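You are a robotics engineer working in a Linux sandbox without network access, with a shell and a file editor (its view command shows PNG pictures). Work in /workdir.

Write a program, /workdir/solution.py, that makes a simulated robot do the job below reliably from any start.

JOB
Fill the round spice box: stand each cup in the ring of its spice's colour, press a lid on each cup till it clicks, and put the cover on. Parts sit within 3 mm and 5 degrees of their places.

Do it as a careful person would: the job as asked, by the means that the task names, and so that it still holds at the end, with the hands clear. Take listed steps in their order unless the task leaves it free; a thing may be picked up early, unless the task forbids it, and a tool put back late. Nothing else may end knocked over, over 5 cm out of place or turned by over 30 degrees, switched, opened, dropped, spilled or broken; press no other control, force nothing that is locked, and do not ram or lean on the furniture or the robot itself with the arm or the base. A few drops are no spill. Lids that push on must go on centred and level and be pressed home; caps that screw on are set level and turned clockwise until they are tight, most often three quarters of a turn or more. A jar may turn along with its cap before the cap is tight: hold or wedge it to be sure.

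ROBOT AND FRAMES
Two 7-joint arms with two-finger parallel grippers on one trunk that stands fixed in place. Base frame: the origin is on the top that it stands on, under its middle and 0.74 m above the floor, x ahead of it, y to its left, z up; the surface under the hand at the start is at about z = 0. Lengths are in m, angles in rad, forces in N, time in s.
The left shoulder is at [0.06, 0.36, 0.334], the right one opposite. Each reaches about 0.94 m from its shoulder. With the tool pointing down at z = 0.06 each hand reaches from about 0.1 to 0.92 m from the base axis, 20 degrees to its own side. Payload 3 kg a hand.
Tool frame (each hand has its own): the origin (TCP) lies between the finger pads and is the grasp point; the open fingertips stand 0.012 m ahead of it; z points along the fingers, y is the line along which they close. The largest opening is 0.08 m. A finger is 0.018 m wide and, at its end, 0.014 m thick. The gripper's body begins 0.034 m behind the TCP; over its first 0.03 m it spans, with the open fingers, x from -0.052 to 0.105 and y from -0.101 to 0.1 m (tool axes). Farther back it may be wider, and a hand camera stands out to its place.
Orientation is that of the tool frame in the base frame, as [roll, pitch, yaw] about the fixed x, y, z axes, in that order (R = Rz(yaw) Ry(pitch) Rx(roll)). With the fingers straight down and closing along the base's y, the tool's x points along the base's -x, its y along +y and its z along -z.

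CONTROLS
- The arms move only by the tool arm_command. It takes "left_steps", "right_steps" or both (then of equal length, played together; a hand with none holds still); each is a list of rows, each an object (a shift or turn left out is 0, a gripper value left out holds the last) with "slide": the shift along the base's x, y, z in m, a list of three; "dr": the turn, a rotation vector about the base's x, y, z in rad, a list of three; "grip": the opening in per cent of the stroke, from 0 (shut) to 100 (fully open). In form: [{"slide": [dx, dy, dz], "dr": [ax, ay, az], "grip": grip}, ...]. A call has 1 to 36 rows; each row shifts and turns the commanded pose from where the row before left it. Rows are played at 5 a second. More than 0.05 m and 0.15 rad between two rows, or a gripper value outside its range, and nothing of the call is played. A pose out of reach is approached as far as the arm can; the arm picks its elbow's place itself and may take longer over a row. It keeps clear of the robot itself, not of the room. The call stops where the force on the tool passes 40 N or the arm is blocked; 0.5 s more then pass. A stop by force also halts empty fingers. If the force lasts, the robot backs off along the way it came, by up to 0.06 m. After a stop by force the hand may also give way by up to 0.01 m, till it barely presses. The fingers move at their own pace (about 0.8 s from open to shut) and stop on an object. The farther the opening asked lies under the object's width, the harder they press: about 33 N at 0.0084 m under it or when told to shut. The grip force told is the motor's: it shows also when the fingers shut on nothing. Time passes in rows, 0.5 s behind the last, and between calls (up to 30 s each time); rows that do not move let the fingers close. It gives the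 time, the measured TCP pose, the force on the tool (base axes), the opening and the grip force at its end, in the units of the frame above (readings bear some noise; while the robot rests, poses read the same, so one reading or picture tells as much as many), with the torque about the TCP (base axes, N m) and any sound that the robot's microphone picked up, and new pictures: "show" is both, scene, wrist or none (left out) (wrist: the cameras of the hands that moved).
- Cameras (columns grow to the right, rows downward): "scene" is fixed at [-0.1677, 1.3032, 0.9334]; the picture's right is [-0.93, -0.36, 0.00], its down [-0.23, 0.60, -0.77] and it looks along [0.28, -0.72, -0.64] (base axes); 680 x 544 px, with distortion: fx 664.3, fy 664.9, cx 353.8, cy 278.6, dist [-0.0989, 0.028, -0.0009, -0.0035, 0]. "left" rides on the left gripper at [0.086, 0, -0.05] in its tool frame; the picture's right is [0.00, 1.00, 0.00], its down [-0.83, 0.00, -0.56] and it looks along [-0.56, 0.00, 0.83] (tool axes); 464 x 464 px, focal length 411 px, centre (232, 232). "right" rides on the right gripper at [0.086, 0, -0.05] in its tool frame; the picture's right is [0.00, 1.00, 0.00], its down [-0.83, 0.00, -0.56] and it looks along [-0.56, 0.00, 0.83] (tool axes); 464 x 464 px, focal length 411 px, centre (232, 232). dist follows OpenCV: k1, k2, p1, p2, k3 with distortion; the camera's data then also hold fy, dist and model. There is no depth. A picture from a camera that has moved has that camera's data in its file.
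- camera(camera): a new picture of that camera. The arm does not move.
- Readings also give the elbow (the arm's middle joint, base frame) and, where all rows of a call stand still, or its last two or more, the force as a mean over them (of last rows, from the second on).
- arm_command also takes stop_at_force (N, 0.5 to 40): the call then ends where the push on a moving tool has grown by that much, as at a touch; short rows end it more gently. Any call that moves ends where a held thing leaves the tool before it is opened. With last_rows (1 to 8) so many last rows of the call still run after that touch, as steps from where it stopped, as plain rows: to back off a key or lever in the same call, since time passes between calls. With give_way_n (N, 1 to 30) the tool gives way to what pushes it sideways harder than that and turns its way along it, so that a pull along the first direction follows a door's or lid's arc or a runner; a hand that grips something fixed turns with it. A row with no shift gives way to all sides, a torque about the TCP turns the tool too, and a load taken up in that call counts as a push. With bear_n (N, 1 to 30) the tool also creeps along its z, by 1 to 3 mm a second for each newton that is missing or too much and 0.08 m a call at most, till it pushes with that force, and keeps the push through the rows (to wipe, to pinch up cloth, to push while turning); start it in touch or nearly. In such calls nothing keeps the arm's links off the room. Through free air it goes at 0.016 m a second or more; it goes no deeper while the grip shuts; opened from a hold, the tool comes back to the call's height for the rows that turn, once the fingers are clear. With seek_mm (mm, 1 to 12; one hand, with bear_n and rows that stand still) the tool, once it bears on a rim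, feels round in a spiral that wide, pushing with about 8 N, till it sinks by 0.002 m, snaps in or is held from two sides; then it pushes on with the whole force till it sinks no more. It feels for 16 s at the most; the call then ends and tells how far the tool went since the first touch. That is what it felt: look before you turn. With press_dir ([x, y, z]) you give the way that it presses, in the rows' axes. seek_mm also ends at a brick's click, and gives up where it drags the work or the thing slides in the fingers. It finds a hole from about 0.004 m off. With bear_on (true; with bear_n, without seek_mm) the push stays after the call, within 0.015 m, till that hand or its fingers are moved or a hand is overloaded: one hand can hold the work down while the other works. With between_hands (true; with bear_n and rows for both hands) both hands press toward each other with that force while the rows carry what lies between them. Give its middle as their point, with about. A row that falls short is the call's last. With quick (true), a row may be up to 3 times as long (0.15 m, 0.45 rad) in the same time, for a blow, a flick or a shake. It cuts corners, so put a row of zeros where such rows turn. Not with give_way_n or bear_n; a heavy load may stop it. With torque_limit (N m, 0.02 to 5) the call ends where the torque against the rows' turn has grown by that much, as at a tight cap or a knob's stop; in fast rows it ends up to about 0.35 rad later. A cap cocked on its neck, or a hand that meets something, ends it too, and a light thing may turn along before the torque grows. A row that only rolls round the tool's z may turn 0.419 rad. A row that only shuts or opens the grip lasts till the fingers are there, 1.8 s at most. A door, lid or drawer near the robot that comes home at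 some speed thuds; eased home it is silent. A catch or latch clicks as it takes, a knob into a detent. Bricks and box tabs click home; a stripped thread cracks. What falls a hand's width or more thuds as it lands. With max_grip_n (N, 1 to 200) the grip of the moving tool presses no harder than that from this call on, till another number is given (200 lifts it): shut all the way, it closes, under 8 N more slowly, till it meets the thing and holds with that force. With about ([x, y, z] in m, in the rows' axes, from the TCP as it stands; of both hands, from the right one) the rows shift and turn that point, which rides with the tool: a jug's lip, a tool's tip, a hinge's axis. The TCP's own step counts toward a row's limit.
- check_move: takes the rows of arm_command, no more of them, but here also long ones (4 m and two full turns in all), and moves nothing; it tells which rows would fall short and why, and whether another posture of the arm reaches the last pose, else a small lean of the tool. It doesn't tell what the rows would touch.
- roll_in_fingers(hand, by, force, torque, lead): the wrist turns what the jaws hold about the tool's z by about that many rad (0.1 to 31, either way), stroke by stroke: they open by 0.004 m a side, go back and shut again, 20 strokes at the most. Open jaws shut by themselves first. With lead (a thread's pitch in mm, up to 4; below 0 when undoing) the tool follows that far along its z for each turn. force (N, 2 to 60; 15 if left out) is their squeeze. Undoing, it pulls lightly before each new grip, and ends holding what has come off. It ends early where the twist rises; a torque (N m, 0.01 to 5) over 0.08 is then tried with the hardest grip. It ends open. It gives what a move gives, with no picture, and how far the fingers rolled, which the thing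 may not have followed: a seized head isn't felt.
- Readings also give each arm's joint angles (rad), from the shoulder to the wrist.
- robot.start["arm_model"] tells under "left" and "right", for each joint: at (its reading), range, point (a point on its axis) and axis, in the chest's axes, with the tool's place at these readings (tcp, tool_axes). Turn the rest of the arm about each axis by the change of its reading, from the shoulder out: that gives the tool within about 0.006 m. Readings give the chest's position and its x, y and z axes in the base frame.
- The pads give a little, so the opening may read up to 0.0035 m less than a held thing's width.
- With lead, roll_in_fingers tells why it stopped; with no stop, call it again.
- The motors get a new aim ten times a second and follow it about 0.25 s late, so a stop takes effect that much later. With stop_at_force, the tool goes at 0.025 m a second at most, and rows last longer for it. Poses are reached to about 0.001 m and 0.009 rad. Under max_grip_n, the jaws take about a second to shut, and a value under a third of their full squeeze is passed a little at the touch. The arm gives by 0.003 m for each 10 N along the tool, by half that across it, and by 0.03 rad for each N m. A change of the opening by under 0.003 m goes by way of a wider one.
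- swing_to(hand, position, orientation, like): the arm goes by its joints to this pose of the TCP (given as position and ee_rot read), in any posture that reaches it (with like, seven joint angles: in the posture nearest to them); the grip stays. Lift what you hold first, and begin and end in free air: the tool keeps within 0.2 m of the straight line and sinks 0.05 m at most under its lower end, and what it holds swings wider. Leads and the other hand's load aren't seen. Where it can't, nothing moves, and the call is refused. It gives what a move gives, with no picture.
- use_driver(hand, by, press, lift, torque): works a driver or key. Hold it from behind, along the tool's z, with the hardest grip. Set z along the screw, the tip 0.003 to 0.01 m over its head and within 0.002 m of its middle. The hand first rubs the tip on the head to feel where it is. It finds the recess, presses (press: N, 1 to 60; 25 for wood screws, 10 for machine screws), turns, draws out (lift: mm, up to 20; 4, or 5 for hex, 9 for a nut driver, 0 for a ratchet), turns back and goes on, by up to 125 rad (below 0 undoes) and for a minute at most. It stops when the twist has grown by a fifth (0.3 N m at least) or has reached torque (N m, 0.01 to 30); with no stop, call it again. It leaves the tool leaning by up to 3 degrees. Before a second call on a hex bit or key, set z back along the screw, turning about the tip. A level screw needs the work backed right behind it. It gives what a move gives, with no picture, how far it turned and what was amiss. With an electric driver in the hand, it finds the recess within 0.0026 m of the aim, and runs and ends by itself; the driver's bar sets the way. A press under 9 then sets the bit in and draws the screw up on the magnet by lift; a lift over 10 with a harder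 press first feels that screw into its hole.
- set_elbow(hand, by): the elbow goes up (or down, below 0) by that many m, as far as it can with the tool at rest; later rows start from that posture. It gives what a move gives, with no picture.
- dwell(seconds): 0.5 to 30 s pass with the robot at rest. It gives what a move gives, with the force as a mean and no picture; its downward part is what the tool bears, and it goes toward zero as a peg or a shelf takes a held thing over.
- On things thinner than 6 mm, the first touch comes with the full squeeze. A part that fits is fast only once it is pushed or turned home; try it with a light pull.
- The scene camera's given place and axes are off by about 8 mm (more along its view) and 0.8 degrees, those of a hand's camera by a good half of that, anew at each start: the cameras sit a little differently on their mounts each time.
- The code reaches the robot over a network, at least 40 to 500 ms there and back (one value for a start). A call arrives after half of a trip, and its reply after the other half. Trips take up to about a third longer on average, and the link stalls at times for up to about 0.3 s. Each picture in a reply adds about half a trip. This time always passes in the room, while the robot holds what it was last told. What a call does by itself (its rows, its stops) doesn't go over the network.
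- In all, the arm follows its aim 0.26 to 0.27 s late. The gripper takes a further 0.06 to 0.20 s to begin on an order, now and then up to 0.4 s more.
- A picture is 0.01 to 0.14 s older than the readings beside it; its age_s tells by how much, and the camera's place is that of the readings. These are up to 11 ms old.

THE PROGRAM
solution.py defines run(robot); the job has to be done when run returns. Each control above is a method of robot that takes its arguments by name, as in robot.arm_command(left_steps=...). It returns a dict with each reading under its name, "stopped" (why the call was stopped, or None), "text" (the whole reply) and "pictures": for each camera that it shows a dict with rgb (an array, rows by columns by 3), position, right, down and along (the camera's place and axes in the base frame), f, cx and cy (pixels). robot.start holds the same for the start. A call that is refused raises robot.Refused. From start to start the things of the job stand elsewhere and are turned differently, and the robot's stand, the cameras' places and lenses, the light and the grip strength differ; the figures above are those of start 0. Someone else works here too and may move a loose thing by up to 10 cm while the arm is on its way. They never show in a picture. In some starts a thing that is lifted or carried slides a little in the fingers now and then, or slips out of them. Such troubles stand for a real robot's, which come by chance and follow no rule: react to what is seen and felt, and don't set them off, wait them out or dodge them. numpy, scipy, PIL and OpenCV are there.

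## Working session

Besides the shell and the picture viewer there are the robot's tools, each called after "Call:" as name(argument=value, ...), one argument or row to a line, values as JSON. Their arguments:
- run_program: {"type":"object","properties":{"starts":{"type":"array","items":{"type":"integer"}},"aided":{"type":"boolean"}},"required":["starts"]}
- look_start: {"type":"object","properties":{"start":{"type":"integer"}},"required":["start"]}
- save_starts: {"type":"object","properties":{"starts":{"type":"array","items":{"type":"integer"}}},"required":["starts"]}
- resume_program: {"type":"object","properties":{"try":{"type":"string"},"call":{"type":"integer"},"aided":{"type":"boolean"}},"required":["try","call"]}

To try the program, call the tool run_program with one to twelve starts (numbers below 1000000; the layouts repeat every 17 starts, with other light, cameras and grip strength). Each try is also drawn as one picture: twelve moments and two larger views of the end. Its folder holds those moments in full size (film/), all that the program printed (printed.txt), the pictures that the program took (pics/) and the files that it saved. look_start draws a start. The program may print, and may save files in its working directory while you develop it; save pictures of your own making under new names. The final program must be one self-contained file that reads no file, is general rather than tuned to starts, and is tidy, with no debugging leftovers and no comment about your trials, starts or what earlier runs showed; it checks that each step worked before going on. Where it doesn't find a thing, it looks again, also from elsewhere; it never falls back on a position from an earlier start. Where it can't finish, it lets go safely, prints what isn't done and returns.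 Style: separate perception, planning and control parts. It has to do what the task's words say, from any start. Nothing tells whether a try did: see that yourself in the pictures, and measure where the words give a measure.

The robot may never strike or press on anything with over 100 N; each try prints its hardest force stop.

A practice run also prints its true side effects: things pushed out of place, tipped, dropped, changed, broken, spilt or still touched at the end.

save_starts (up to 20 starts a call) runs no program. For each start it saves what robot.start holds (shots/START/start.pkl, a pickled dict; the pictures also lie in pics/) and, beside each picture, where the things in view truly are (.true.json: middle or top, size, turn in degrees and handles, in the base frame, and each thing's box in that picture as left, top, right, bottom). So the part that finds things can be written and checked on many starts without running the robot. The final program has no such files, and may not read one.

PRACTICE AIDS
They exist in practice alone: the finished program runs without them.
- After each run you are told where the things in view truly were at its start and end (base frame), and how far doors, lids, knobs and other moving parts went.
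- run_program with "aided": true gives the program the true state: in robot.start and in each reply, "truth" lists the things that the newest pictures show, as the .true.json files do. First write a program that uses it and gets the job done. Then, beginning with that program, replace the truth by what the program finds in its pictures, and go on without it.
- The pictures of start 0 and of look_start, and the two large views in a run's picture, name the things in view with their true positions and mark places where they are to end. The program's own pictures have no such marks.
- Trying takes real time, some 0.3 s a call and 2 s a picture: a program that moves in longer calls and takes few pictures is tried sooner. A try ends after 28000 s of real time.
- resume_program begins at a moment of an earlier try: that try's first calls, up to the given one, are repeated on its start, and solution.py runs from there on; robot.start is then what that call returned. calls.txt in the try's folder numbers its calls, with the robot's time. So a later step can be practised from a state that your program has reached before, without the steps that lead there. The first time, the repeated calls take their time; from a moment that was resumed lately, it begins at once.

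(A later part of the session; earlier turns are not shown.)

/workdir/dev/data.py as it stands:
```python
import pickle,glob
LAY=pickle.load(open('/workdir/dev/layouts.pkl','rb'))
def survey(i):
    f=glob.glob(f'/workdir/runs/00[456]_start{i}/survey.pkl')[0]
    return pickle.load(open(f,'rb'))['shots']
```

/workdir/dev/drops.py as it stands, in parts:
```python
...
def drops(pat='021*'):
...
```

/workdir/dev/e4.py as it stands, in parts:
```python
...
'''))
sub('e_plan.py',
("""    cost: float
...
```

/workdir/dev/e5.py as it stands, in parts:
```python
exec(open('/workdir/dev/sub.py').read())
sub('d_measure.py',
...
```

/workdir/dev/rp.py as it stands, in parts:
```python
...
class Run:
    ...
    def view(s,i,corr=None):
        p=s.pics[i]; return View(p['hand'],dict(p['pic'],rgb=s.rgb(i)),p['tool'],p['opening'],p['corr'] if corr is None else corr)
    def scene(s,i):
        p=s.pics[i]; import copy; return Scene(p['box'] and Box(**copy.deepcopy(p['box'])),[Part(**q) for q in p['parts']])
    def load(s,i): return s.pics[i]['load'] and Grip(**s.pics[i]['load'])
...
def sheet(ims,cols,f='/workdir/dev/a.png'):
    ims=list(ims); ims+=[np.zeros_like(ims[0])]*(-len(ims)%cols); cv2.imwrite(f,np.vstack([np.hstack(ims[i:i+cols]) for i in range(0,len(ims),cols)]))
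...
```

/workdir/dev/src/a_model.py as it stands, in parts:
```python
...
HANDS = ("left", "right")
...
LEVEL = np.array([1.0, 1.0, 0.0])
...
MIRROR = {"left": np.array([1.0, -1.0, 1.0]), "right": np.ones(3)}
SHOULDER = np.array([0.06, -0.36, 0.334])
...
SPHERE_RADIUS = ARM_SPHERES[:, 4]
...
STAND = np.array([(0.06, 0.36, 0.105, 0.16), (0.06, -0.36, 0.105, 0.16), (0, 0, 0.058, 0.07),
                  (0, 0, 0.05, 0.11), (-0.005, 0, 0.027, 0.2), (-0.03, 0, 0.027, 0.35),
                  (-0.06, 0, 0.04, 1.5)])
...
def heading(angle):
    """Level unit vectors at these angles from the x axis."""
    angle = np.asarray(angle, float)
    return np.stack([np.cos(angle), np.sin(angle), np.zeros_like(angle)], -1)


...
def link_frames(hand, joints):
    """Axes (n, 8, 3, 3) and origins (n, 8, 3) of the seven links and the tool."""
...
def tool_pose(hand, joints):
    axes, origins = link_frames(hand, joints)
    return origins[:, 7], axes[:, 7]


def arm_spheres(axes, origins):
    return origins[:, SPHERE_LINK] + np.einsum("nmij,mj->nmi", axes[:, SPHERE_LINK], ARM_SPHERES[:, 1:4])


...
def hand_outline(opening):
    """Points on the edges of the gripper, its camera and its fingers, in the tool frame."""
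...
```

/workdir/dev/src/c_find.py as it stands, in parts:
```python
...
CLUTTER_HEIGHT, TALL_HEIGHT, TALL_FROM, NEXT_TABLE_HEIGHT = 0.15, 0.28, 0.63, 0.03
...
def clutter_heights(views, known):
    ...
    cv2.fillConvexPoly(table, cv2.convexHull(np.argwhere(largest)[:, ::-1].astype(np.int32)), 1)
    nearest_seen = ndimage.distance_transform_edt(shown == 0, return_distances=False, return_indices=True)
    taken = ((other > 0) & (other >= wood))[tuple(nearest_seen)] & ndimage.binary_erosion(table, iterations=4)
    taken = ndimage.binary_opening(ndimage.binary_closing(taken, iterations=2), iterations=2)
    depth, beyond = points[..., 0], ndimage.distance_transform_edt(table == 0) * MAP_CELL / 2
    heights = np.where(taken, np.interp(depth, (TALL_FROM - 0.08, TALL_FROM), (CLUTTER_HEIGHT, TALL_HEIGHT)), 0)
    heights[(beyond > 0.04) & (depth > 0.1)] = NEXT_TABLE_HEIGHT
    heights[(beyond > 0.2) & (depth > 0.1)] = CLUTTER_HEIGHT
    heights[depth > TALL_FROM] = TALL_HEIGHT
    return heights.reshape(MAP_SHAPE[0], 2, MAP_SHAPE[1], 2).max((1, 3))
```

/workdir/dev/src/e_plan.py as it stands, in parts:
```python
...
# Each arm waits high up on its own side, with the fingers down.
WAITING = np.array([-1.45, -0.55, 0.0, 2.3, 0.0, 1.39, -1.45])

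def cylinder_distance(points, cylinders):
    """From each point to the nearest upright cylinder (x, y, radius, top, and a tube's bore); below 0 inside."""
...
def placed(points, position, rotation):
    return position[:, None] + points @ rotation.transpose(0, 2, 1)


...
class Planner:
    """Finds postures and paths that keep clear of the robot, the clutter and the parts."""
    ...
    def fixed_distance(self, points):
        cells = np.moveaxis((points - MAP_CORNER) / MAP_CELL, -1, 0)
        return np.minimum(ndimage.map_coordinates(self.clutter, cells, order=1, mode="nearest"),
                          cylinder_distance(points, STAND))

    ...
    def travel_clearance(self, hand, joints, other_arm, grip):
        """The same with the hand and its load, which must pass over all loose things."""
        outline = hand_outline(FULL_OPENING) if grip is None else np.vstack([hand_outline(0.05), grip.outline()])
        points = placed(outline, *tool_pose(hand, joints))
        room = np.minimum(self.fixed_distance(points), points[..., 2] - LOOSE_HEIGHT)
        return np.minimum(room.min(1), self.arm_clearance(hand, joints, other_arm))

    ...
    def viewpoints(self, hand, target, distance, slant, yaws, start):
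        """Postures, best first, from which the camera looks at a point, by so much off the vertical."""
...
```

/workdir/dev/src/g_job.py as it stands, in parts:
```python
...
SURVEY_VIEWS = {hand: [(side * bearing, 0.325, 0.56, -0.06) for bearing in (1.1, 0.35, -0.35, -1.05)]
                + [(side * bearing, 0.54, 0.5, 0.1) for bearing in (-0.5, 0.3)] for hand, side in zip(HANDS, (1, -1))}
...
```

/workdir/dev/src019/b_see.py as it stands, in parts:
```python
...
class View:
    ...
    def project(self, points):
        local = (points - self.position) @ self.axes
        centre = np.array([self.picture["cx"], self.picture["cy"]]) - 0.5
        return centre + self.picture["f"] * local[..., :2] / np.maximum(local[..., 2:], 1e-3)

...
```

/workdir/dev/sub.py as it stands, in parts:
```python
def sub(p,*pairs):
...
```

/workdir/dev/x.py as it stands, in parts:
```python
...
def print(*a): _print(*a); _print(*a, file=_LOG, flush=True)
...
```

```bash
cd /workdir/dev; cat src/g_job.py; cat rp.py drops.py e2.py sub.py
```

```text
# ======================================================================================
# The job
# ======================================================================================

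SAFE_HEIGHT = 0.42
# Bearing and reach from the arm's base of each spot that the survey looks at, the camera's distance and its slant.
SURVEY_VIEWS = {hand: [(side * bearing, 0.325, 0.56, -0.06) for bearing in (1.1, 0.35, -0.35, -1.05)]
                + [(side * bearing, 0.54, 0.5, 0.1) for bearing in (-0.5, 0.3)] for hand, side in zip(HANDS, (1, -1))}
# Distance, slant, yaw and sideways aim of the pictures of the box by which a camera is calibrated.
CALIBRATION_VIEWS = ((0.3, 0.0, 0.7, 0.0), (0.2, 0.6, -0.6, 0.03), (0.22, 0.3, 0.6, -0.04),
                     (0.19, 0.6, 1.8, -0.03), (0.22, 0.3, 3.0, 0.04), (0.2, 0.5, 4.2, 0.0))
ENTRY = {"cup": 0.017, "lid": 0.011, "cover": 0.013}  # over its seat, a part is lined up at this height
PLAY = {"cup": 0.002, "lid": 0.0015, "cover": 0.0025}  # the radius of the spiral that works it in
LID_FORCE = 12
ATTEMPTS, ROUNDS = 7, 3


class Setback(Exception):
    """A step didn't go as planned; the job looks again and tries anew."""


class OutOfReach(Setback):
    """No part that would do can be taken for now."""


class Job:
    def __init__(self, robot):
        self.arms, self.planner, self.scene = Arms(robot), Planner(), Scene()
        self.load = None       # the grip on the part that a hand holds
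        self.lost_at = None  # where a part has just gone missing

    # ---- getting about

    def grip_of(self, hand):
        return self.load if self.load and self.load.hand == hand else None

    def follow(self, hand, goal):
        """Take one arm to a posture. False if there is no way or the robot refuses it."""
        route = self.planner.route(hand, self.arms.joints(hand), goal, self.arms.joints(OTHER[hand]), self.grip_of(hand))
        for posture in route or []:
            arrived = self.arms.swing(hand, posture)
            self.check_load()
            if not arrived:
                return False
        return route is not None

    def park(self, hand):
        goal = self.planner.waiting_posture(hand, self.grip_of(hand))
        return np.abs(self.arms.joints(hand) - goal).max() < 0.2 or self.follow(hand, goal)

    def travel(self, hand, goal):
        self.park(OTHER[hand])
        return self.follow(hand, goal)

    def rise(self, hand):
        """Go up from wherever the hand is low, to a height at which it can travel."""
        position, rotation = self.arms.pose(hand)
        lowest = self.load.foot_at((position, rotation))[2] if self.grip_of(hand) else position[2] - 0.015
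        if lowest < LOOSE_HEIGHT + TRAVEL_MARGIN:
            self.arms.slide(hand, way_up(position, rotation)[1:], stop_at_force=15)

    # ---- looking

    def look(self, hand, target, distance, slant, yaws):
        """A picture of a spot; None if the hand can't get to such a view."""
        if self.grip_of(hand):
            return None
        for posture in self.planner.viewpoints(hand, target, distance, slant, np.atleast_1d(yaws), self.arms.joints(hand)):
            if self.travel(hand, posture):
                if self.arms.opening(hand) < FULL_OPENING - 0.003:
                    self.arms.set_opening(hand, FULL_OPENING)
                return self.arms.picture(hand)
        return None

    def look_from_above(self, spot, distance):
        for hand in sorted(HANDS, key=lambda hand: np.linalg.norm(spot - SHOULDER * MIRROR[hand])):
            for slant in (0.1, 0.4):
                view = self.look(hand, spot, distance, slant, ANY_YAW[::3])
                if view:
                    return view
        return None

    def survey(self, swivel=0.0):
        """Pictures of the whole table from high up."""
        views = []
        for hand, rounds in SURVEY_VIEWS.items():
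            base = SHOULDER * MIRROR[hand] * LEVEL
            for bearing, reach, height, slant in rounds:
                views.append(self.look(hand, base + reach * heading(bearing + swivel), height, slant,
                                       bearing + swivel + np.array([0, -0.2, 0.2])))
        return [view for view in views if view]

    def read_survey(self, views):
        self.scene.parts = []
        for view in views:
            view.correct(self.arms.corrections[view.hand])
            update_parts(self.scene, view, 0.33)
        self.planner.set_clutter(clutter_heights(views, self.scene.cylinders() + list(STAND)))

    def sight_box(self, views):
        known = self.scene.box or Box(np.zeros(3), 0.0)
        found = [sighting for view in views if (sighting := find_box(view, known, view.aim(), 0.33))]
        if found:
            self.scene.box = max(found, key=lambda sighting: sighting[0])[1]
        return bool(found)

    def calibrate_cameras(self):
        """A hand that is too far off for a view takes it from another side, or leans its camera towards the box."""
        views = []
        for hand in HANDS:
            for distance, slant, yaw, aside in CALIBRATION_VIEWS:
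                yaw = yaw * MIRROR[hand][1]
                aim = self.scene.box.centre + RING_HEIGHT * UP + aside * heading(yaw + np.pi / 2)
                choices = [(slant, yaw + np.linspace(-0.5, 0.5, 5))] + [(slant - more, ANY_YAW[::2]) for more in (0, 0.3, 0.6, 0.9)]
                views.append(next(filter(None, (self.look(hand, aim, distance, *choice) for choice in choices)), None))
        result = calibrate([view for view in views if view], self.scene.box)
        if result:
            self.arms.corrections, self.scene.box = result
        return bool(result)

    def get_to_know_the_table(self):
        for hand in HANDS:
            position = self.arms.pose(hand)[0]
            self.arms.slide(hand, [np.r_[position[:2], max(position[2], SAFE_HEIGHT)]], step=0.04)
        for swivel in (0.0, 0.3, -0.3):
            views = self.survey(swivel)
            if self.sight_box(views):
                self.read_survey(views)
                if self.calibrate_cameras():
                    self.read_survey(views)
                    return True
        return False

    def wanted(self, kind, spice):
        """The parts that would do, the best first. If none is known, it looks for one."""
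        def matching():
            return [part for part in self.scene.parts if (part.kind, part.spice) == (kind, spice)]

        if self.lost_at is not None:
            view, self.lost_at = self.look_from_above(self.lost_at * LEVEL, 0.4), None
            if view:
                update_parts(self.scene, view, 0.25)
                note("looked", *[p for p in self.scene.parts if np.linalg.norm(p.foot - view.aim()) < 0.15])
        for swivel in (0.0, 0.3):
            for view in [] if matching() else self.survey(swivel):
                update_parts(self.scene, view, 0.33)
        return sorted(matching(), key=lambda part: -part.trust)

    def find_box_again(self):
        view = self.look_from_above(self.scene.box.centre, 0.4)
        if not (view and self.sight_box([view])) and not self.sight_box(self.survey()):
            raise Setback("the box isn't to be seen")
        view = self.look_from_above(self.scene.box.centre, 0.26)
        self.scene.box = (view and locate_box(view, self.scene.box)) or self.scene.box

    # ---- taking a part

    def lose(self, part, reason):
        self.scene.remove(part)
        self.lost_at = part.foot
        raise Setback(reason)

    def check_load(self):
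        if self.load and self.arms.opening(self.load.hand) < SHAPES[self.load.kind].grip_width - 0.005:
            self.lost_at, self.load = self.load.foot_at(self.arms.pose(self.load.hand)), None
            raise Setback("it has left the fingers")

    def measure_load(self, view):
        grip, score = locate_held(view, self.load)
        note("held", (grip.foot - self.load.foot) * 1e3, round(grip.lean - self.load.lean, 3), round(score, 2))
        if score > FAIR_SCORE:
            self.load = grip
        return score > FAIR_SCORE

    def pick_up(self, kind, spice, ring):
        """Take a part that would do. Gives the stance on which it is to be brought down."""
        for part in self.wanted(kind, spice)[:3]:
            for take, put in self.planner.transfers(part, self.scene, ring, {hand: self.arms.joints(hand) for hand in HANDS}):
                note("take", part, take, put)
                if self.travel(take.grip.hand, take.high):
                    self.grasp(part, take)
                    return put
        raise OutOfReach("none is found within reach")

    def check_place(self, hand, part, reach, least_score):
        """Look whether the part still stands where it was seen. Gives the picture and the part's place in it."""
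        view = self.arms.picture(hand)
        fix = locate(view, part.kind, part.foot, reach)
        note("place", fix, (fix.foot - part.foot) * 1e3)
        if fix.score < least_score:
            self.lose(part, "it isn't where it was seen")
        return view, fix.foot

    def close_in(self, part, stance):
        """Bring the open fingers down round a part, with a look at each stage of the way."""
        grip, hand = stance.grip, stance.grip.hand
        view, part.foot = self.check_place(hand, part, 0.008, FAIR_SCORE)
        update_parts(self.scene, view, 0.15)
        if part.kind == "cup" and spice_in(view, part.foot) not in (part.spice, None):
            self.lose(part, "it holds another spice")
        if (np.linalg.norm(part.foot - stance.foot) > 0.012
                or not self.planner.table_stances(grip, part.foot, self.scene, part, np.array([stance.yaw]))):
            raise Setback("things aren't placed as they were")
        low, rotation = grip.tool_poses(part.foot + 0.004 * UP, stance.yaw)
        for point, least_score in zip(way_up(low, rotation)[1::-1], (0.33, POOR_SCORE)):
            if not self.arms.slide(hand, [point], rotation, stop_at_force=GUARD_FORCE):
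                self.lose(part, "the fingers met something on the way down")
            self.check_place(hand, part, 0.002, least_score)
        self.arms.bring_foot(grip, part.foot)
        note("at grasp", (grip.foot_at(self.arms.pose(hand)) - part.foot) * 1e3)

    def grasp(self, part, stance):
        hand = stance.grip.hand
        self.arms.set_opening(hand, open_to_grasp(part.kind))
        self.close_in(part, stance)
        self.arms.set_opening(hand, 0)
        if abs(self.arms.opening(hand) - SHAPES[part.kind].grip_width) > 0.003:
            self.arms.set_opening(hand, open_to_grasp(part.kind))
            self.lose(part, "the fingers didn't close on it")
        self.load, self.arms.clicks = stance.grip.taken(part.foot, self.arms.pose(hand)), 0
        self.scene.remove(part)
        self.arms.slide(hand, way_up(*self.arms.pose(hand))[1:])
        self.check_load()

    # ---- bringing it down

    def lower(self, foot, yaw, entry):
        """Bring the load down until it is lined up at this height over a spot."""
        low, rotation = self.load.tool_poses(foot, yaw)
        free = (self.arms.slide(self.load.hand, [way_up(low, rotation)[1], low + entry * UP], rotation, stop_at_force=GUARD_FORCE)
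                and self.arms.bring_foot(self.load, foot + entry * UP))
        self.check_load()
        if not free:
            raise Setback("it met something on the way down")

    def let_go(self):
        hand, kind, self.load = self.load.hand, self.load.kind, None
        self.arms.set_opening(hand, open_to_release(kind))
        self.arms.slide(hand, way_up(*self.arms.pose(hand))[1:], stop_at_force=GUARD_FORCE)

    def set_down(self, stance, spice):
        """Stand the load on the table."""
        hand, kind = self.load.hand, self.load.kind
        view = self.arms.picture(hand)
        self.measure_load(view)
        update_parts(self.scene, view.past(self.load), 0.15)
        if not self.planner.table_stances(stance.grip, stance.foot, self.scene, yaws=np.array([stance.yaw])):
            raise Setback("the spot for it isn't free")
        self.lower(stance.foot, stance.yaw, 0.005)
        self.arms.push_down(hand, 0.008, TOUCH_FORCE)
        self.scene.parts.append(Part(kind, self.load.foot_at(self.arms.pose(hand)) * LEVEL, spice, trust=99))
        self.let_go()

    def find_seat(self, view, stance, ring):
        """Where the load's foot is to go, by a picture from above the seat."""
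        kind, view = self.load.kind, view.past(self.load)
        box = locate_box(view, self.scene.box)
        if box is None:
            self.find_box_again()
            raise Setback("the box has been moved")
        self.scene.box, seat = box, locate_seat(view, box, kind, ring)
        note("box", (seat - stance.foot) * 1e3)
        if (np.linalg.norm(seat - stance.foot) > 0.012 or abs(self.load.lean - stance.grip.lean) > 0.1
                or not self.planner.seat_stances(self.load, self.scene, ring, np.array([stance.yaw]))):
            raise Setback("the box or the hold isn't as planned")
        return seat

    def push_home(self, seat):
        """Push the load down on its seat and work it in where it catches.

        A lid is home when it clicks, a cup when it stops at the right depth. The cover may rest
        on one side and yet seem deep enough, so it is always worked in.
        """
        hand, kind, aim = self.load.hand, self.load.kind, seat

        def miss():
            return aim - self.load.foot_at(self.arms.pose(hand))

        for attempt, force in enumerate(TOUCH_FORCE * np.array([1, 1, 1.5, 3.0])):
            if attempt:
                self.arms.work_in(hand, miss() * LEVEL, PLAY[kind])
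                note("worked", -miss() * 1e3, self.arms.force(hand))
                aim = aim + 0.0005 * (self.arms.force(hand) * LEVEL).clip(-2, 2)
            touched = self.arms.push_down(hand, max(-miss()[2], 0) + 0.004, force)
            self.check_load()
            note("pushed", (self.load.foot_at(self.arms.pose(hand)) - seat) * 1e3, self.arms.clicks, self.arms.force(hand), touched)
            if kind == "lid" and self.arms.clicks:
                self.arms.push_down(hand, 0.006, LID_FORCE)
                return True
            if kind != "lid" and touched and abs(miss()[2]) < 0.004 and (kind == "cup" or attempt):
                return True
        return False

    def seat(self, stance, ring):
        """Put the load in its place, let go, and look whether it has stayed there."""
        hand, kind = self.load.hand, self.load.kind
        view = self.arms.picture(hand)
        self.measure_load(view)
        seat = self.find_seat(view, stance, ring)
        self.lower(seat, stance.yaw, ENTRY[kind])
        note("entry", (self.load.foot_at(self.arms.pose(hand)) - seat) * 1e3)
        if not self.push_home(seat):
            raise Setback("it didn't go home")
        self.let_go()
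        box = self.scene.box.with_part(kind, ring)
        views = chain([self.arms.picture(hand)], (self.look_from_above(box.ring(ring), distance) for distance in (0.18, 0.25)))
        view = next((view for view in views if view and is_in_place(view, box, kind, ring)), None)
        if view is None:
            self.lost_at = seat
            raise Setback("it isn't to be seen in its place")
        self.scene.box = confirm_box(view, box) or box

    def carry_to(self, stances):
        """Take the load to the first of these stances that the arm gets to."""
        for stance in stances:
            if self.travel(self.load.hand, stance.high):
                return stance
        raise Setback("there is no way on with it")

    def ways_on(self, ring=None):
        """Stances for the load: over its seat in this ring if it can get there, else over the table."""
        if ring is not None:
            yield from self.planner.to_seat(self.load, self.scene, ring, self.arms.joints(self.load.hand))
        yield from self.planner.to_table(self.load, self.scene, self.arms.joints(self.load.hand), self.load.hand)

    def recover(self, name, setback):
        print(f"{name}: {setback}")
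        for hand in HANDS:
            self.rise(hand)

    def put_aside(self, spice):
        """Stand any load on the table; with no way there, let it down where it is."""
        for _ in range(3):
            try:
                if self.load:
                    self.set_down(self.carry_to(self.ways_on()), spice)
            except Setback as setback:
                self.recover("putting it aside", setback)
        if self.load:
            self.arms.push_down(self.load.hand, self.load.foot_at(self.arms.pose(self.load.hand))[2] + 0.003, TOUCH_FORCE)
            self.let_go()

    # ---- the job as a whole

    def fit(self, kind, ring):
        """Bring the part that belongs in this ring, or on the box, to its seat. It ends with empty hands."""
        spice = self.scene.box.spices[ring] if kind == "cup" else ""
        for _ in range(ATTEMPTS):
            try:
                planned = [] if self.load else [self.pick_up(kind, spice, ring)]
                stance = self.carry_to(chain(planned, self.ways_on(ring)))
                if stance.on_box:
                    return self.seat(stance, ring)
                self.set_down(stance, spice)
            except Setback as setback:
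                self.recover(f"{spice} {kind}".strip(), setback)
                if isinstance(setback, OutOfReach):
                    break
        self.put_aside(spice)

    def fill_box(self):
        """Cups, lids, cover. A part that can't be fitted now gets another turn after the others of its kind."""
        for kind in SHAPES:
            for _ in range(ROUNDS):
                for ring in self.scene.box.lacking(kind):
                    self.fit(kind, ring)
            if self.scene.box.lacking(kind):
                return

    def report(self):
        box = self.scene.box
        if box is None or not box.spices:
            return "Not done: the box wasn't found, so nothing was moved."
        undone = [f"the {box.spices[ring]} {kind}" for kind in ("cup", "lid") for ring in box.lacking(kind)]
        return "Done." if box.covered else f"Not fitted: {', '.join(undone + ['the cover'])}."

    def work(self):
        if self.get_to_know_the_table():
            self.fill_box()
        for hand in HANDS:
            self.park(hand)
        print(self.report())


def run(robot):
    Job(robot).work()
exec(open('/workdir/dev/load.py').read())
def note(*a): pass
class Run:
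    def __init__(s,d):
        d=(glob.glob(f'/workdir/runs/{d}')+glob.glob(f'/workdir/runs/{d}*'))[0]; D=pickle.load(open(d+'/spy.pkl','rb')); s.pics,s.log=D['pics'],D['log']
    def rgb(s,i): return cv2.imdecode(s.pics[i]['pic']['rgb'],1)
    def view(s,i,corr=None):
        p=s.pics[i]; return View(p['hand'],dict(p['pic'],rgb=s.rgb(i)),p['tool'],p['opening'],p['corr'] if corr is None else corr)
    def scene(s,i):
        p=s.pics[i]; import copy; return Scene(p['box'] and Box(**copy.deepcopy(p['box'])),[Part(**q) for q in p['parts']])
    def load(s,i): return s.pics[i]['load'] and Grip(**s.pics[i]['load'])
    def truth(s,i,name=''): return [t for t in s.pics[i]['truth'] or [] if name in t['name']]
    def im(s,i,k=1): return cv2.resize(s.rgb(i)[...,::-1],None,fx=k,fy=k,interpolation=cv2.INTER_CUBIC)
def draw(im,v,kind,foot,axis=UP,col=(0,0,255),cyl=()):
    k=im.shape[0]/464; pts,_=outline_of(kind,foot,axis,v.position); pts=foot+pts; pts=pts[in_plain_sight(pts,v.position,cyl)]
    for u in v.project(pts):
        if abs(u).max()<2000: cv2.circle(im,tuple(np.round((u+.5)*k-.5).astype(int).tolist()),1 if k>1.5 else 0,col,-1)
    return im
def sheet(ims,cols,f='/workdir/dev/a.png'):
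    ims=list(ims); ims+=[np.zeros_like(ims[0])]*(-len(ims)%cols); cv2.imwrite(f,np.vstack([np.hstack(ims[i:i+cols]) for i in range(0,len(ims),cols)]))
def show(R,a,b,name='xx'):
    for i in range(a-1,b):
        n,k,r=R.log[i]
        if n in('camera','dwell'): print(i+1,n); continue
        h='left' if 'left_steps' in k or k.get('hand')=='left' else 'right'
        st=k.get(h+'_steps')
        print(i+1,n[:5],h,r.get('time_s'),len(st) if st else '', st and np.round(np.sum([s.get('slide',[0,0,0]) for s in st],0),4), r.get(h+'_position'),r.get(h+'_ee_rot'),r.get(h+'_wrist_force'),r.get(h+'_opening'),r.get(h+'_joint angles'),(r.get('stopped') or '')[:70],r.get('heard') or '',[(t['centre'],t['tilt']) for t in r.get('truth') or [] if name in t['name'] and np.linalg.norm(np.array(t['centre'])-r[h+'_position'])<0.16][:8])
exec(open('/workdir/dev/rp.py').read())
import os,re
def drops(pat='021*'):
  for d in sorted(glob.glob('/workdir/runs/'+pat)):
    R=Run(os.path.basename(d)+'/'); known=[]
    for l in open(d+'/notes.txt'):
        m=re.search(r'DROP (\w+) (\S+) (\d) (\w+) pics (\d+) (\d+) at (.*)',l)
        if not m: continue
        kind,spice,ring,mode,a,b,at=m.groups(); a,b,at=int(a),int(b),np.array(eval(at)); spice=spice.strip('-')
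        T={tuple(np.round(t['centre'],2)) if kind=='lid' else t['name']:t for i in range(a,b) for t in R.truth(i,spice+' cup' if spice else 'lid')}.values()
        before=[np.array(t['centre']) for i in range(max(a-3,0),a) for t in R.truth(i,'lid')] if kind=='lid' and mode!='table' else []
        T=[t for t in T if all(np.linalg.norm(t['centre']-c)>0.004 for c in before+known)]
        t=min(T,key=lambda t:np.linalg.norm(t['centre']-at)) if T else None
        if t and kind=='lid': known.append(np.array(t['centre']))
        yield dict(R=R,run=os.path.basename(d),kind=kind,spice=spice,ring=int(ring),mode=mode,pics=list(range(a,b)),at=at,t=t)

import zlib
RNG = None
def stray_views(job, at, tag):
    at = np.r_[at[:2], 0.03]; first = len(_SPY['s'].pics)
    hands = sorted(HANDS, key=lambda hand: np.linalg.norm(at - SHOULDER * MIRROR[hand]))
    for slant, yaws in [(0.1, ANY_YAW[::3])] + [(0.6, a + np.linspace(-0.7, 0.7, 5)) for a in (1.05, -1.05, 3.14)]:
        next(filter(None, (job.look(hand, at, 0.28, slant, yaws) for hand in hands)), None)
    note('DROP', tag, 'pics', first, len(_SPY['s'].pics), 'at', at.round(4).tolist())

def truth_near(job, name):
    return [t for t in job.arms.state.get('truth') or [] if name in t['name']]

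def drop(job, kind, ring, mode):
    spice = job.scene.box.spices[ring] if kind == 'cup' else ''
    for _ in range(4):
        try:
            planned = [] if job.load else [job.pick_up(kind, spice, ring)]
            if mode == 'table': break
            stance = job.carry_to(chain(planned, job.ways_on(ring)))
            if stance.on_box: break
            job.set_down(stance, spice)
        except Setback as s: job.recover(kind, s)
    if not job.load: return
    hand = job.load.hand; g = float(100 * open_to_release(kind) / FULL_OPENING)
    d = unit((job.scene.box.centre + 0.03 * heading(RNG.uniform(0, 6.3)) - job.arms.pose(hand)[0]) * LEVEL)
    if mode == 'still': job.arms.rows(hand, [{'grip': g}])
    elif mode == 'table': job.arms.rows(hand, [{'slide': (0.025 * d).tolist()}, {'slide': (0.025 * d).tolist(), 'grip': g}, {'slide': (0.025 * d).tolist()}, {'slide': (0.015 * d).tolist()}])
    else:
        d = heading(RNG.uniform(0, 6.3)); job.arms.slide(hand, [job.arms.pose(hand)[0] - 0.06 * d])
        job.arms.rows(hand, [{'slide': (0.02 * d).tolist(), 'grip': g}] + [{'slide': (0.02 * d).tolist()}] * 2)
    job.arms.call(job.robot_dwell, seconds=1.5)
    at = job.load.foot_at(job.arms.pose(hand)); job.load = None
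    if mode == 'table':
        job.lost_at = at; view = job.look_from_above(at * LEVEL, 0.4)
        bad = [t for t in _SPY['s'].pics[-1]['truth'] if t['name'].endswith(kind) and t['tilt'] > 3 and np.linalg.norm(np.array(t['centre']) - at) < 0.25]
        update_parts(job.scene, view, 0.25); job.lost_at = None; note('TABLE', kind, bad)
        if not bad: return
    stray_views(job, at, f'{kind} {spice or "-"} {ring} {mode}')

def _work(self):
    global RNG
    seed = zlib.crc32(self.arms.robot.start['pictures']['scene']['rgb'].tobytes()); RNG = np.random.default_rng(seed)
    self.robot_dwell = self.arms.robot.dwell
    if not self.get_to_know_the_table(): return
    drop(self, 'lid', 0, 'table'); drop(self, 'cup', 6, 'table'); drop(self, 'lid', 0, 'table'); drop(self, 'cup', 5, 'table')
    if RNG.random() < 0.5:
        n = RNG.integers(0, 5)
        for ring in range(7):
            if ring < n: self.fit('cup', ring)
            else: drop(self, 'cup', ring, RNG.choice(['still', 'moving']))
    else:
        for ring in range(7): self.fit('cup', ring)
        n = RNG.integers(0, 3)
        for ring in range(7):
            if ring < n: self.fit('lid', ring)
            elif ring < n + 4: drop(self, 'lid', ring, RNG.choice(['still', 'moving']))
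Job.work = _work
def sub(p,*pairs):
    p='/workdir/dev/src/'+p; s=open(p).read()
    for a,b in pairs:
        if isinstance(a,tuple):
            i=s.index(a[0]); j=s.index(a[1],i) if a[1] else len(s); s=s[:i]+b+s[j:]
        else:
            assert a in s,(p,a); s=s.replace(a,b)
    open(p,'w').write(s)
```

```bash
cd /workdir/dev; cat load.py; cat > /tmp/t.py <<'E'
exec(open('/workdir/dev/rp.py').read())
for W in ([-1.45,-0.55,0,2.3,0,1.39,-1.45],[-1.45,-0.55,0,2.3,0,1.39,-0.2],[-1.45,-0.7,0,2.4,0,1.44,-0.2],[-1.3,-0.7,0,2.45,0,1.39,-0.6],[-1.3,-0.75,0,2.5,0,1.39,-1.3]):
    W=np.array(W); p,r=tool_pose('right',W); pts=placed(hand_outline(0.08),p,r)[0]; sp=arm_spheres(*link_frames('right',W))[0]
    print(W,p.round(3),r[0,:,2].round(2),pts[:,1].min().round(3),(sp[:,1]-SPHERE_RADIUS).min().round(3),(sp[:,1]+SPHERE_RADIUS).max().round(3),(sp[:,0]-SPHERE_RADIUS).min().round(3),(sp[:,0]+SPHERE_RADIUS).max().round(3))
E
python3 /tmp/t.py; ls /workdir/runs | tail -5; ls /workdir/runs/021_start13/ /workdir/runs/021_start13/film
```

```text
import sys,time,pickle,glob; sys.path.insert(0,'/workdir/dev')
for _f in sorted(glob.glob('/workdir/dev/src/*.py')): exec(compile(open(_f).read(),_f,'exec'))
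from data import *
np.set_printoptions(precision=3,suppress=True,linewidth=200)
[-1.45 -0.55  0.    2.3   0.    1.39 -1.45] [[ 0.107 -0.743  0.452]] [ 0. -0. -1.] -0.843 -0.849 -0.177 -0.079 0.225
[-1.45 -0.55  0.    2.3   0.    1.39 -0.2 ] [[ 0.107 -0.743  0.452]] [ 0. -0. -1.] -0.798 -0.801 -0.177 -0.079 0.225
[-1.45 -0.7   0.    2.4   0.    1.44 -0.2 ] [[ 0.101 -0.697  0.454]] [ 0. -0. -1.] -0.752 -0.755 -0.146 -0.079 0.22
[-1.3  -0.7   0.    2.45  0.    1.39 -0.6 ] [[ 0.151 -0.688  0.435]] [ 0. -0. -1.] -0.78 -0.776 -0.151 -0.09 0.255
[-1.3  -0.75  0.    2.5   0.    1.39 -1.3 ] [[ 0.147 -0.674  0.427]] [ 0. -0. -1.] -0.774 -0.78 -0.138 -0.094 0.251
021_start3
021_start4
021_start6
021_start7
021_start8
/workdir/runs/021_start13/:
calls.txt
film
film.png
notes.txt
pics
printed.txt
solution.py
spy.pkl

/workdir/runs/021_start13/film:
00_0s.png
01_37s.png
02_85s.png
03_128s.png
04_162s.png
05_264s.png
06_328s.png
07_455s.png
08_563s.png
09_776s.png
10_907s.png
11_1017s.png
```

```bash
cd /workdir/dev; cat > /tmp/t.py <<'E'
exec(open('/workdir/dev/sub.py').read())
sub('e_plan.py',("WAITING = np.array([-1.45, -0.55, 0.0, 2.3, 0.0, 1.39, -1.45])","WAITING = np.array([-1.45, -0.64, 0.0, 2.36, 0.0, 1.42, -0.2])\nWALL_SIDE = -0.815  # the wall at the table's right end is too tall for the map; no part of an arm goes past this y"),
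("""        return np.minimum(ndimage.map_coordinates(self.clutter, cells, order=1, mode="nearest"),
                          cylinder_distance(points, STAND))""","""        return np.minimum.reduce([ndimage.map_coordinates(self.clutter, cells, order=1, mode="nearest"),
                                  cylinder_distance(points, STAND), points[..., 1] - WALL_SIDE])"""))
sub('c_find.py',("""    heights[depth > TALL_FROM] = TALL_HEIGHT
""","""    heights[(depth > TALL_FROM) | ((beyond > 0.13) & (depth > 0.38))] = TALL_HEIGHT
"""))
exec(open('/workdir/dev/rp.py').read())
P=Planner()
def ext(W,h='right'):
    p,r=tool_pose(h,W); pts=placed(hand_outline(0.08),p,r)[0]; sp=arm_spheres(*link_frames(h,W))[0]
    return p.round(2),min(pts[:,1].min(),(sp[:,1]-SPHERE_RADIUS).min()).round(3)
print(ext(WAITING),P.travel_clearance('right',WAITING[None],WAITING,None))
for sw in (0,.3,-.3):
  for hand in HANDS:
    j=WAITING; base=SHOULDER*MIRROR[hand]*LEVEL
    for bearing,reach,height,slant in SURVEY_VIEWS[hand]+[(-.95,.3,.56,-.06),(-1.0,.29,.56,-.06)]*(hand=='right'):
        v=P.viewpoints(hand,base+reach*heading(bearing+sw),height,slant,bearing+sw+np.array([0,-.2,.2]),j)
        print(sw,hand,bearing,reach,len(v),ext(v[0],hand) if v else '')
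E
python3 /tmp/t.py
```

```text
(array([[ 0.1 , -0.72,  0.45]]), np.float64(-0.773)) [0.045]
0 left 1.1 0.325 4 (array([[0.25, 0.71, 0.47]]), np.float64(0.275))
0 left 0.35 0.325 4 (array([[0.43, 0.5 , 0.47]]), np.float64(0.24))
0 left -0.35 0.325 4 (array([[0.44, 0.24, 0.47]]), np.float64(0.111))
0 left -1.05 0.325 4 (array([[0.27, 0.02, 0.47]]), np.float64(-0.132))
0 left -0.5 0.54 4 (array([[0.54, 0.1 , 0.41]]), np.float64(-0.016))
0 left 0.3 0.54 4 (array([[0.58, 0.52, 0.41]]), np.float64(0.226))
0 right -1.1 0.325 0 
0 right -0.35 0.325 4 (array([[ 0.43, -0.5 ,  0.47]]), np.float64(-0.618))
0 right 0.35 0.325 4 (array([[ 0.44, -0.24,  0.47]]), np.float64(-0.499))
0 right 1.05 0.325 4 (array([[ 0.27, -0.02,  0.47]]), np.float64(-0.489))
0 right 0.5 0.54 4 (array([[ 0.54, -0.1 ,  0.41]]), np.float64(-0.499))
0 right -0.3 0.54 4 (array([[ 0.58, -0.52,  0.41]]), np.float64(-0.63))
0 right -0.95 0.3 0 
0 right -1.0 0.29 0 
0.3 left 1.1 0.325 4 (array([[0.14, 0.75, 0.47]]), np.float64(0.283))
0.3 left 0.35 0.325 4 (array([[0.38, 0.59, 0.47]]), np.float64(0.245))
0.3 left -0.35 0.325 4 (array([[0.46, 0.35, 0.47]]), np.float64(0.228))
0.3 left -1.05 0.325 4 (array([[0.36, 0.1 , 0.47]]), np.float64(-0.035))
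0.3 left -0.5 0.54 4 (array([[0.59, 0.25, 0.41]]), np.float64(0.145))
0.3 left 0.3 0.54 4 (array([[0.51, 0.67, 0.41]]), np.float64(0.238))
0.3 right -1.1 0.325 4 (array([[ 0.35, -0.63,  0.47]]), np.float64(-0.763))
0.3 right -0.35 0.325 4 (array([[ 0.45, -0.39,  0.47]]), np.float64(-0.511))
0.3 right 0.35 0.325 4 (array([[ 0.38, -0.13,  0.47]]), np.float64(-0.499))
0.3 right 1.05 0.325 4 (array([[0.16, 0.02, 0.47]]), np.float64(-0.473))
0.3 right 0.5 0.54 4 (array([[0.44, 0.03, 0.41]]), np.float64(-0.491))
0.3 right -0.3 0.54 4 (array([[ 0.6 , -0.36,  0.41]]), np.float64(-0.5))
0.3 right -0.95 0.3 4 (array([[ 0.35, -0.6 ,  0.47]]), np.float64(-0.752))
0.3 right -1.0 0.29 4 (array([[ 0.33, -0.6 ,  0.47]]), np.float64(-0.765))
-0.3 left 1.1 0.325 4 (array([[0.35, 0.63, 0.47]]), np.float64(0.254))
-0.3 left 0.35 0.325 4 (array([[0.45, 0.39, 0.47]]), np.float64(0.232))
-0.3 left -0.35 0.325 4 (array([[0.38, 0.13, 0.47]]), np.float64(-0.003))
-0.3 left -1.05 0.325 4 (array([[ 0.16, -0.02,  0.47]]), np.float64(-0.203))
-0.3 left -0.5 0.54 4 (array([[ 0.44, -0.03,  0.41]]), np.float64(-0.15))
-0.3 left 0.3 0.54 4 (array([[0.6 , 0.36, 0.41]]), np.float64(0.213))
-0.3 right -1.1 0.325 0 
-0.3 right -0.35 0.325 4 (array([[ 0.38, -0.59,  0.47]]), np.float64(-0.713))
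-0.3 right 0.35 0.325 4 (array([[ 0.46, -0.35,  0.47]]), np.float64(-0.492))
-0.3 right 1.05 0.325 4 (array([[ 0.36, -0.1 ,  0.47]]), np.float64(-0.498))
-0.3 right 0.5 0.54 4 (array([[ 0.59, -0.25,  0.41]]), np.float64(-0.5))
-0.3 right -0.3 0.54 4 (array([[ 0.51, -0.67,  0.41]]), np.float64(-0.785))
-0.3 right -0.95 0.3 0 
-0.3 right -1.0 0.29 0 
```

```bash
cd /workdir/dev; cat > /tmp/t.py <<'E'
exec(open('/workdir/dev/sub.py').read())
sub('g_job.py',(("SURVEY_VIEWS = {","# Distance, slant, yaw"),"""SURVEY_VIEWS = {hand: [(side * bearing, 0.325, 0.56, -0.06) for bearing in (outmost, 0.3, -0.35, -1.05)]
                + [(side * bearing, 0.54, 0.5, 0.1) for bearing in (-0.5, 0.3)]
                for hand, side, outmost in (("left", 1, 1.1), ("right", -1, 0.85))}
"""))
exec(open('/workdir/dev/rp.py').read())
P=Planner()
def ext(W,h='right'):
    p,r=tool_pose(h,W); pts=placed(hand_outline(0.08),p,r)[0]; sp=arm_spheres(*link_frames(h,W))[0]
    return p.round(2),min(pts[:,1].min(),(sp[:,1]-SPHERE_RADIUS).min()).round(3)
hand='right'
for sw in (0,.3,-.3):
    j=WAITING; base=SHOULDER*MIRROR[hand]*LEVEL
    for bearing,reach,height,slant in SURVEY_VIEWS[hand][:2]:
        v=P.viewpoints(hand,base+reach*heading(bearing+sw),height,slant,bearing+sw+np.array([0,-.2,.2]),j)
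        print(sw,hand,bearing,reach,len(v),ext(v[0],hand) if v else '')
print(type(LAY), len(LAY)); 
import glob,pickle
for f in sorted(glob.glob('/workdir/shots/*/start.pkl'))[:20]:
    s=pickle.load(open(f,'rb')); print(f.split('/')[-2], s['right_position'], ext(np.array(s['right_joint angles']))[1], s['left_position'])
E
python3 /tmp/t.py
```

```text
0 right -0.85 0.325 4 (array([[ 0.33, -0.65,  0.47]]), np.float64(-0.783))
0 right -0.3 0.325 4 (array([[ 0.44, -0.48,  0.47]]), np.float64(-0.597))
0.3 right -0.85 0.325 4 (array([[ 0.4 , -0.55,  0.47]]), np.float64(-0.676))
0.3 right -0.3 0.325 4 (array([[ 0.45, -0.37,  0.47]]), np.float64(-0.49))
-0.3 right -0.85 0.325 0 
-0.3 right -0.3 0.325 4 (array([[ 0.39, -0.57,  0.47]]), np.float64(-0.695))
<class 'dict'> 17
0 [0.5583, 0.0427, 0.325] -0.485 [0.4672, 0.4829, 0.3312]
1 [0.6942, -0.3601, 0.2461] -0.5 [0.635, 0.196, 0.2464]
10 [0.6342, -0.2243, 0.2395] -0.499 [0.6284, 0.2906, 0.2706]
11 [0.556, -0.0582, 0.272] -0.492 [0.4995, 0.4494, 0.3152]
12 [0.5317, -0.0419, 0.2466] -0.489 [0.4309, 0.5151, 0.3449]
13 [0.5507, 0.1013, 0.3469] -0.482 [0.0686, 0.78, 0.2384]
14 [0.5403, 0.0201, 0.3051] -0.486 [0.3104, 0.4835, 0.3329]
15 [0.3859, -0.3442, 0.3272] -0.5 [0.5537, 0.0828, 0.3379]
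16 [0.5122, -0.2597, 0.3391] -0.5 [0.648, 0.2625, 0.2947]
2 [0.4497, -0.3389, 0.2646] -0.5 [0.5727, 0.0383, 0.2406]
3 [0.673, 0.0014, 0.2459] -0.49 [0.365, 0.5576, 0.2944]
4 [0.4777, 0.0848, 0.2522] -0.479 [0.4247, 0.4783, 0.3489]
5 [0.5999, 0.0263, 0.2683] -0.488 [0.0684, 0.7798, 0.258]
6 [0.5573, -0.3991, 0.3435] -0.505 [0.6362, 0.0932, 0.2689]
7 [0.6201, 0.0756, 0.301] -0.488 [0.453, 0.496, 0.3419]
8 [0.5115, -0.4235, 0.2379] -0.53 [0.5575, 0.0491, 0.3252]
9 [0.4847, 0.0222, 0.2956] -0.485 [0.3251, 0.4457, 0.3148]
```

```bash
cd /workdir/dev; cat > /tmp/t.py <<'E'
exec(open('/workdir/dev/drops.py').read())
ims=[]
for n,D in enumerate(drops()):
    t=D['t']; R=D['R']; b=R.scene(D['pics'][0]).box
    print(n,D['run'][4:],D['kind'],D['spice'],D['ring'],D['mode'],len(D['pics']),t and (np.round(np.array(t['centre'])-np.r_[D['at'][:2],0],3).tolist(),t['tilt'],round(float(np.linalg.norm((t['centre']-b.centre)[:2])),3)))
    if t:
        v=R.view(D['pics'][min(1,len(D['pics'])-1)]); u=v.project(np.array(t['centre'])).round().astype(int).clip(70,394)
        im=R.im(D['pics'][min(1,len(D['pics'])-1)])[u[1]-70:u[1]+70,u[0]-70:u[0]+70].copy(); cv2.putText(im,str(n),(2,14),0,.5,(0,0,255),2); ims.append(im)
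sheet(ims,10)
print(t)
E
python3 /tmp/t.py
```

```text
0 start0 cup turmeric 2 still 2 ([-0.013, 0.003, 0.032], 29, 0.061)
1 start0 cup chilli 3 still 3 ([0.001, 0.0, 0.024], 0, 0.063)
2 start0 cup cardamom 4 moving 4 ([0.055, 0.033, 0.03], 93, 0.064)
3 start0 cup pepper 5 still 4 ([0.127, -0.044, 0.02], 180, 0.205)
4 start0 cup coriander 6 moving 4 ([0.129, -0.01, 0.025], 164, 0.177)
5 start1 cup cardamom 2 moving 4 ([0.041, -0.005, 0.037], 105, 0.079)
6 start1 cup pepper 3 moving 4 ([-0.003, 0.068, 0.03], 102, 0.065)
7 start1 cup coriander 4 still 4 ([0.009, -0.043, 0.043], 60, 0.061)
8 start1 cup cinnamon 5 still 4 ([0.002, 0.001, 0.024], 0, 0.064)
9 start1 cup turmeric 6 still 4 ([-0.004, 0.005, 0.024], 0, 0.063)
10 start12 lid  1 still 4 ([0.017, 0.003, 0.034], 64, 0.044)
11 start12 lid  2 still 4 ([0.008, 0.0, 0.044], 29, 0.049)
12 start12 lid  3 moving 4 ([-0.063, -0.004, 0.041], 87, 0.086)
13 start12 lid  4 still 4 ([-0.004, -0.002, 0.047], 8, 0.062)
14 start13 lid  2 moving 4 ([0.035, 0.039, 0.006], 0, 0.137)
15 start13 lid  3 moving 4 ([-0.033, 0.056, 0.006], 0, 0.144)
16 start13 lid  4 moving 3 ([-0.126, 0.076, 0.006], 0, 0.199)
17 start13 lid  5 still 3 ([-0.002, -0.001, 0.052], 6, 0.043)
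18 start2 cup salt 0 moving 4 ([0.035, -0.02, 0.036], 0, 0.039)
19 start2 cup chilli 1 still 4 ([-0.0, 0.0, 0.024], 0, 0.063)
20 start2 cup cardamom 2 moving 4 ([0.03, 0.046, 0.076], 0, 0.035)
21 start2 cup pepper 3 still 4 ([0.024, 0.017, 0.051], 59, 0.082)
22 start2 cup coriander 4 still 4 ([-0.098, -0.002, 0.032], 147, 0.059)
23 start2 cup cinnamon 5 still 4 ([-0.0, -0.0, 0.024], 0, 0.063)
24 start2 cup turmeric 6 still 4 ([-0.141, -0.061, 0.024], 90, 0.214)
25 start3 lid  2 moving 4 ([0.028, 0.089, 0.022], 135, 0.144)
26 start3 lid  3 still 3 ([0.015, -0.022, 0.04], 104, 0.051)
27 start3 lid  4 moving 3 ([-0.018, -0.05, 0.023], 52, 0.117)
28 start3 lid  5 still 4 ([-0.0, 0.001, 0.044], 0, 0.062)
29 start4 cup chilli 4 moving 4 ([-0.002, 0.007, 0.03], 92, 0.064)
30 start4 cup cardamom 5 still 3 ([-0.001, -0.0, 0.024], 0, 0.063)
31 start4 cup pepper 6 still 3 ([-0.005, -0.005, 0.031], 22, 0.064)
32 start6 cup turmeric 5 table 4 ([0.132, -0.005, 0.029], 145, 0.206)
33 start6 cup salt 0 moving 4 ([0.041, 0.045, 0.036], 0, 0.061)
34 start6 cup cardamom 1 still 4 ([-0.0, -0.005, 0.033], 33, 0.06)
35 start6 cup pepper 2 still 4 ([0.0, -0.0, 0.024], 0, 0.063)
36 start6 cup coriander 3 moving 4 ([-0.06, 0.027, 0.03], 81, 0.064)
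37 start6 cup cinnamon 4 moving 4 ([0.004, -0.062, 0.031], 112, 0.001)
38 start6 cup chilli 6 still 4 ([0.007, 0.004, 0.03], 18, 0.062)
39 start7 cup turmeric 2 moving 2 ([-0.021, 0.006, 0.03], 79, 0.063)
40 start7 cup chilli 3 moving 3 ([0.033, -0.04, 0.031], 21, 0.063)
41 start7 cup cardamom 4 moving 4 ([-0.002, 0.048, 0.064], 0, 0.016)
42 start7 cup pepper 5 still 4 ([-0.0, 0.001, 0.024], 0, 0.063)
43 start7 cup coriander 6 moving 4 ([-0.007, -0.003, 0.03], 94, 0.064)
44 start8 lid  0 table 3 ([-0.031, 0.003, 0.006], 0, 0.364)
45 start8 lid  0 table 3 ([-0.026, 0.045, 0.006], 0, 0.316)
46 start8 lid  1 moving 4 ([-0.014, -0.03, 0.052], 7, 0.035)
47 start8 lid  2 moving 4 ([0.004, -0.028, 0.04], 101, 0.036)
48 start8 lid  3 still 4 ([-0.001, 0.0, 0.052], 5, 0.049)
49 start8 lid  4 moving 4 ([0.037, 0.031, 0.061], 15, 0.018)
{'name': 'cup lid', 'centre': [0.317, -0.058, 0.061], 'size': [0.05, 0.05, 0.012], 'yaw': -8.0, 'tilt': 15, 'foot_top_z': [0.046, 0.076]}
```

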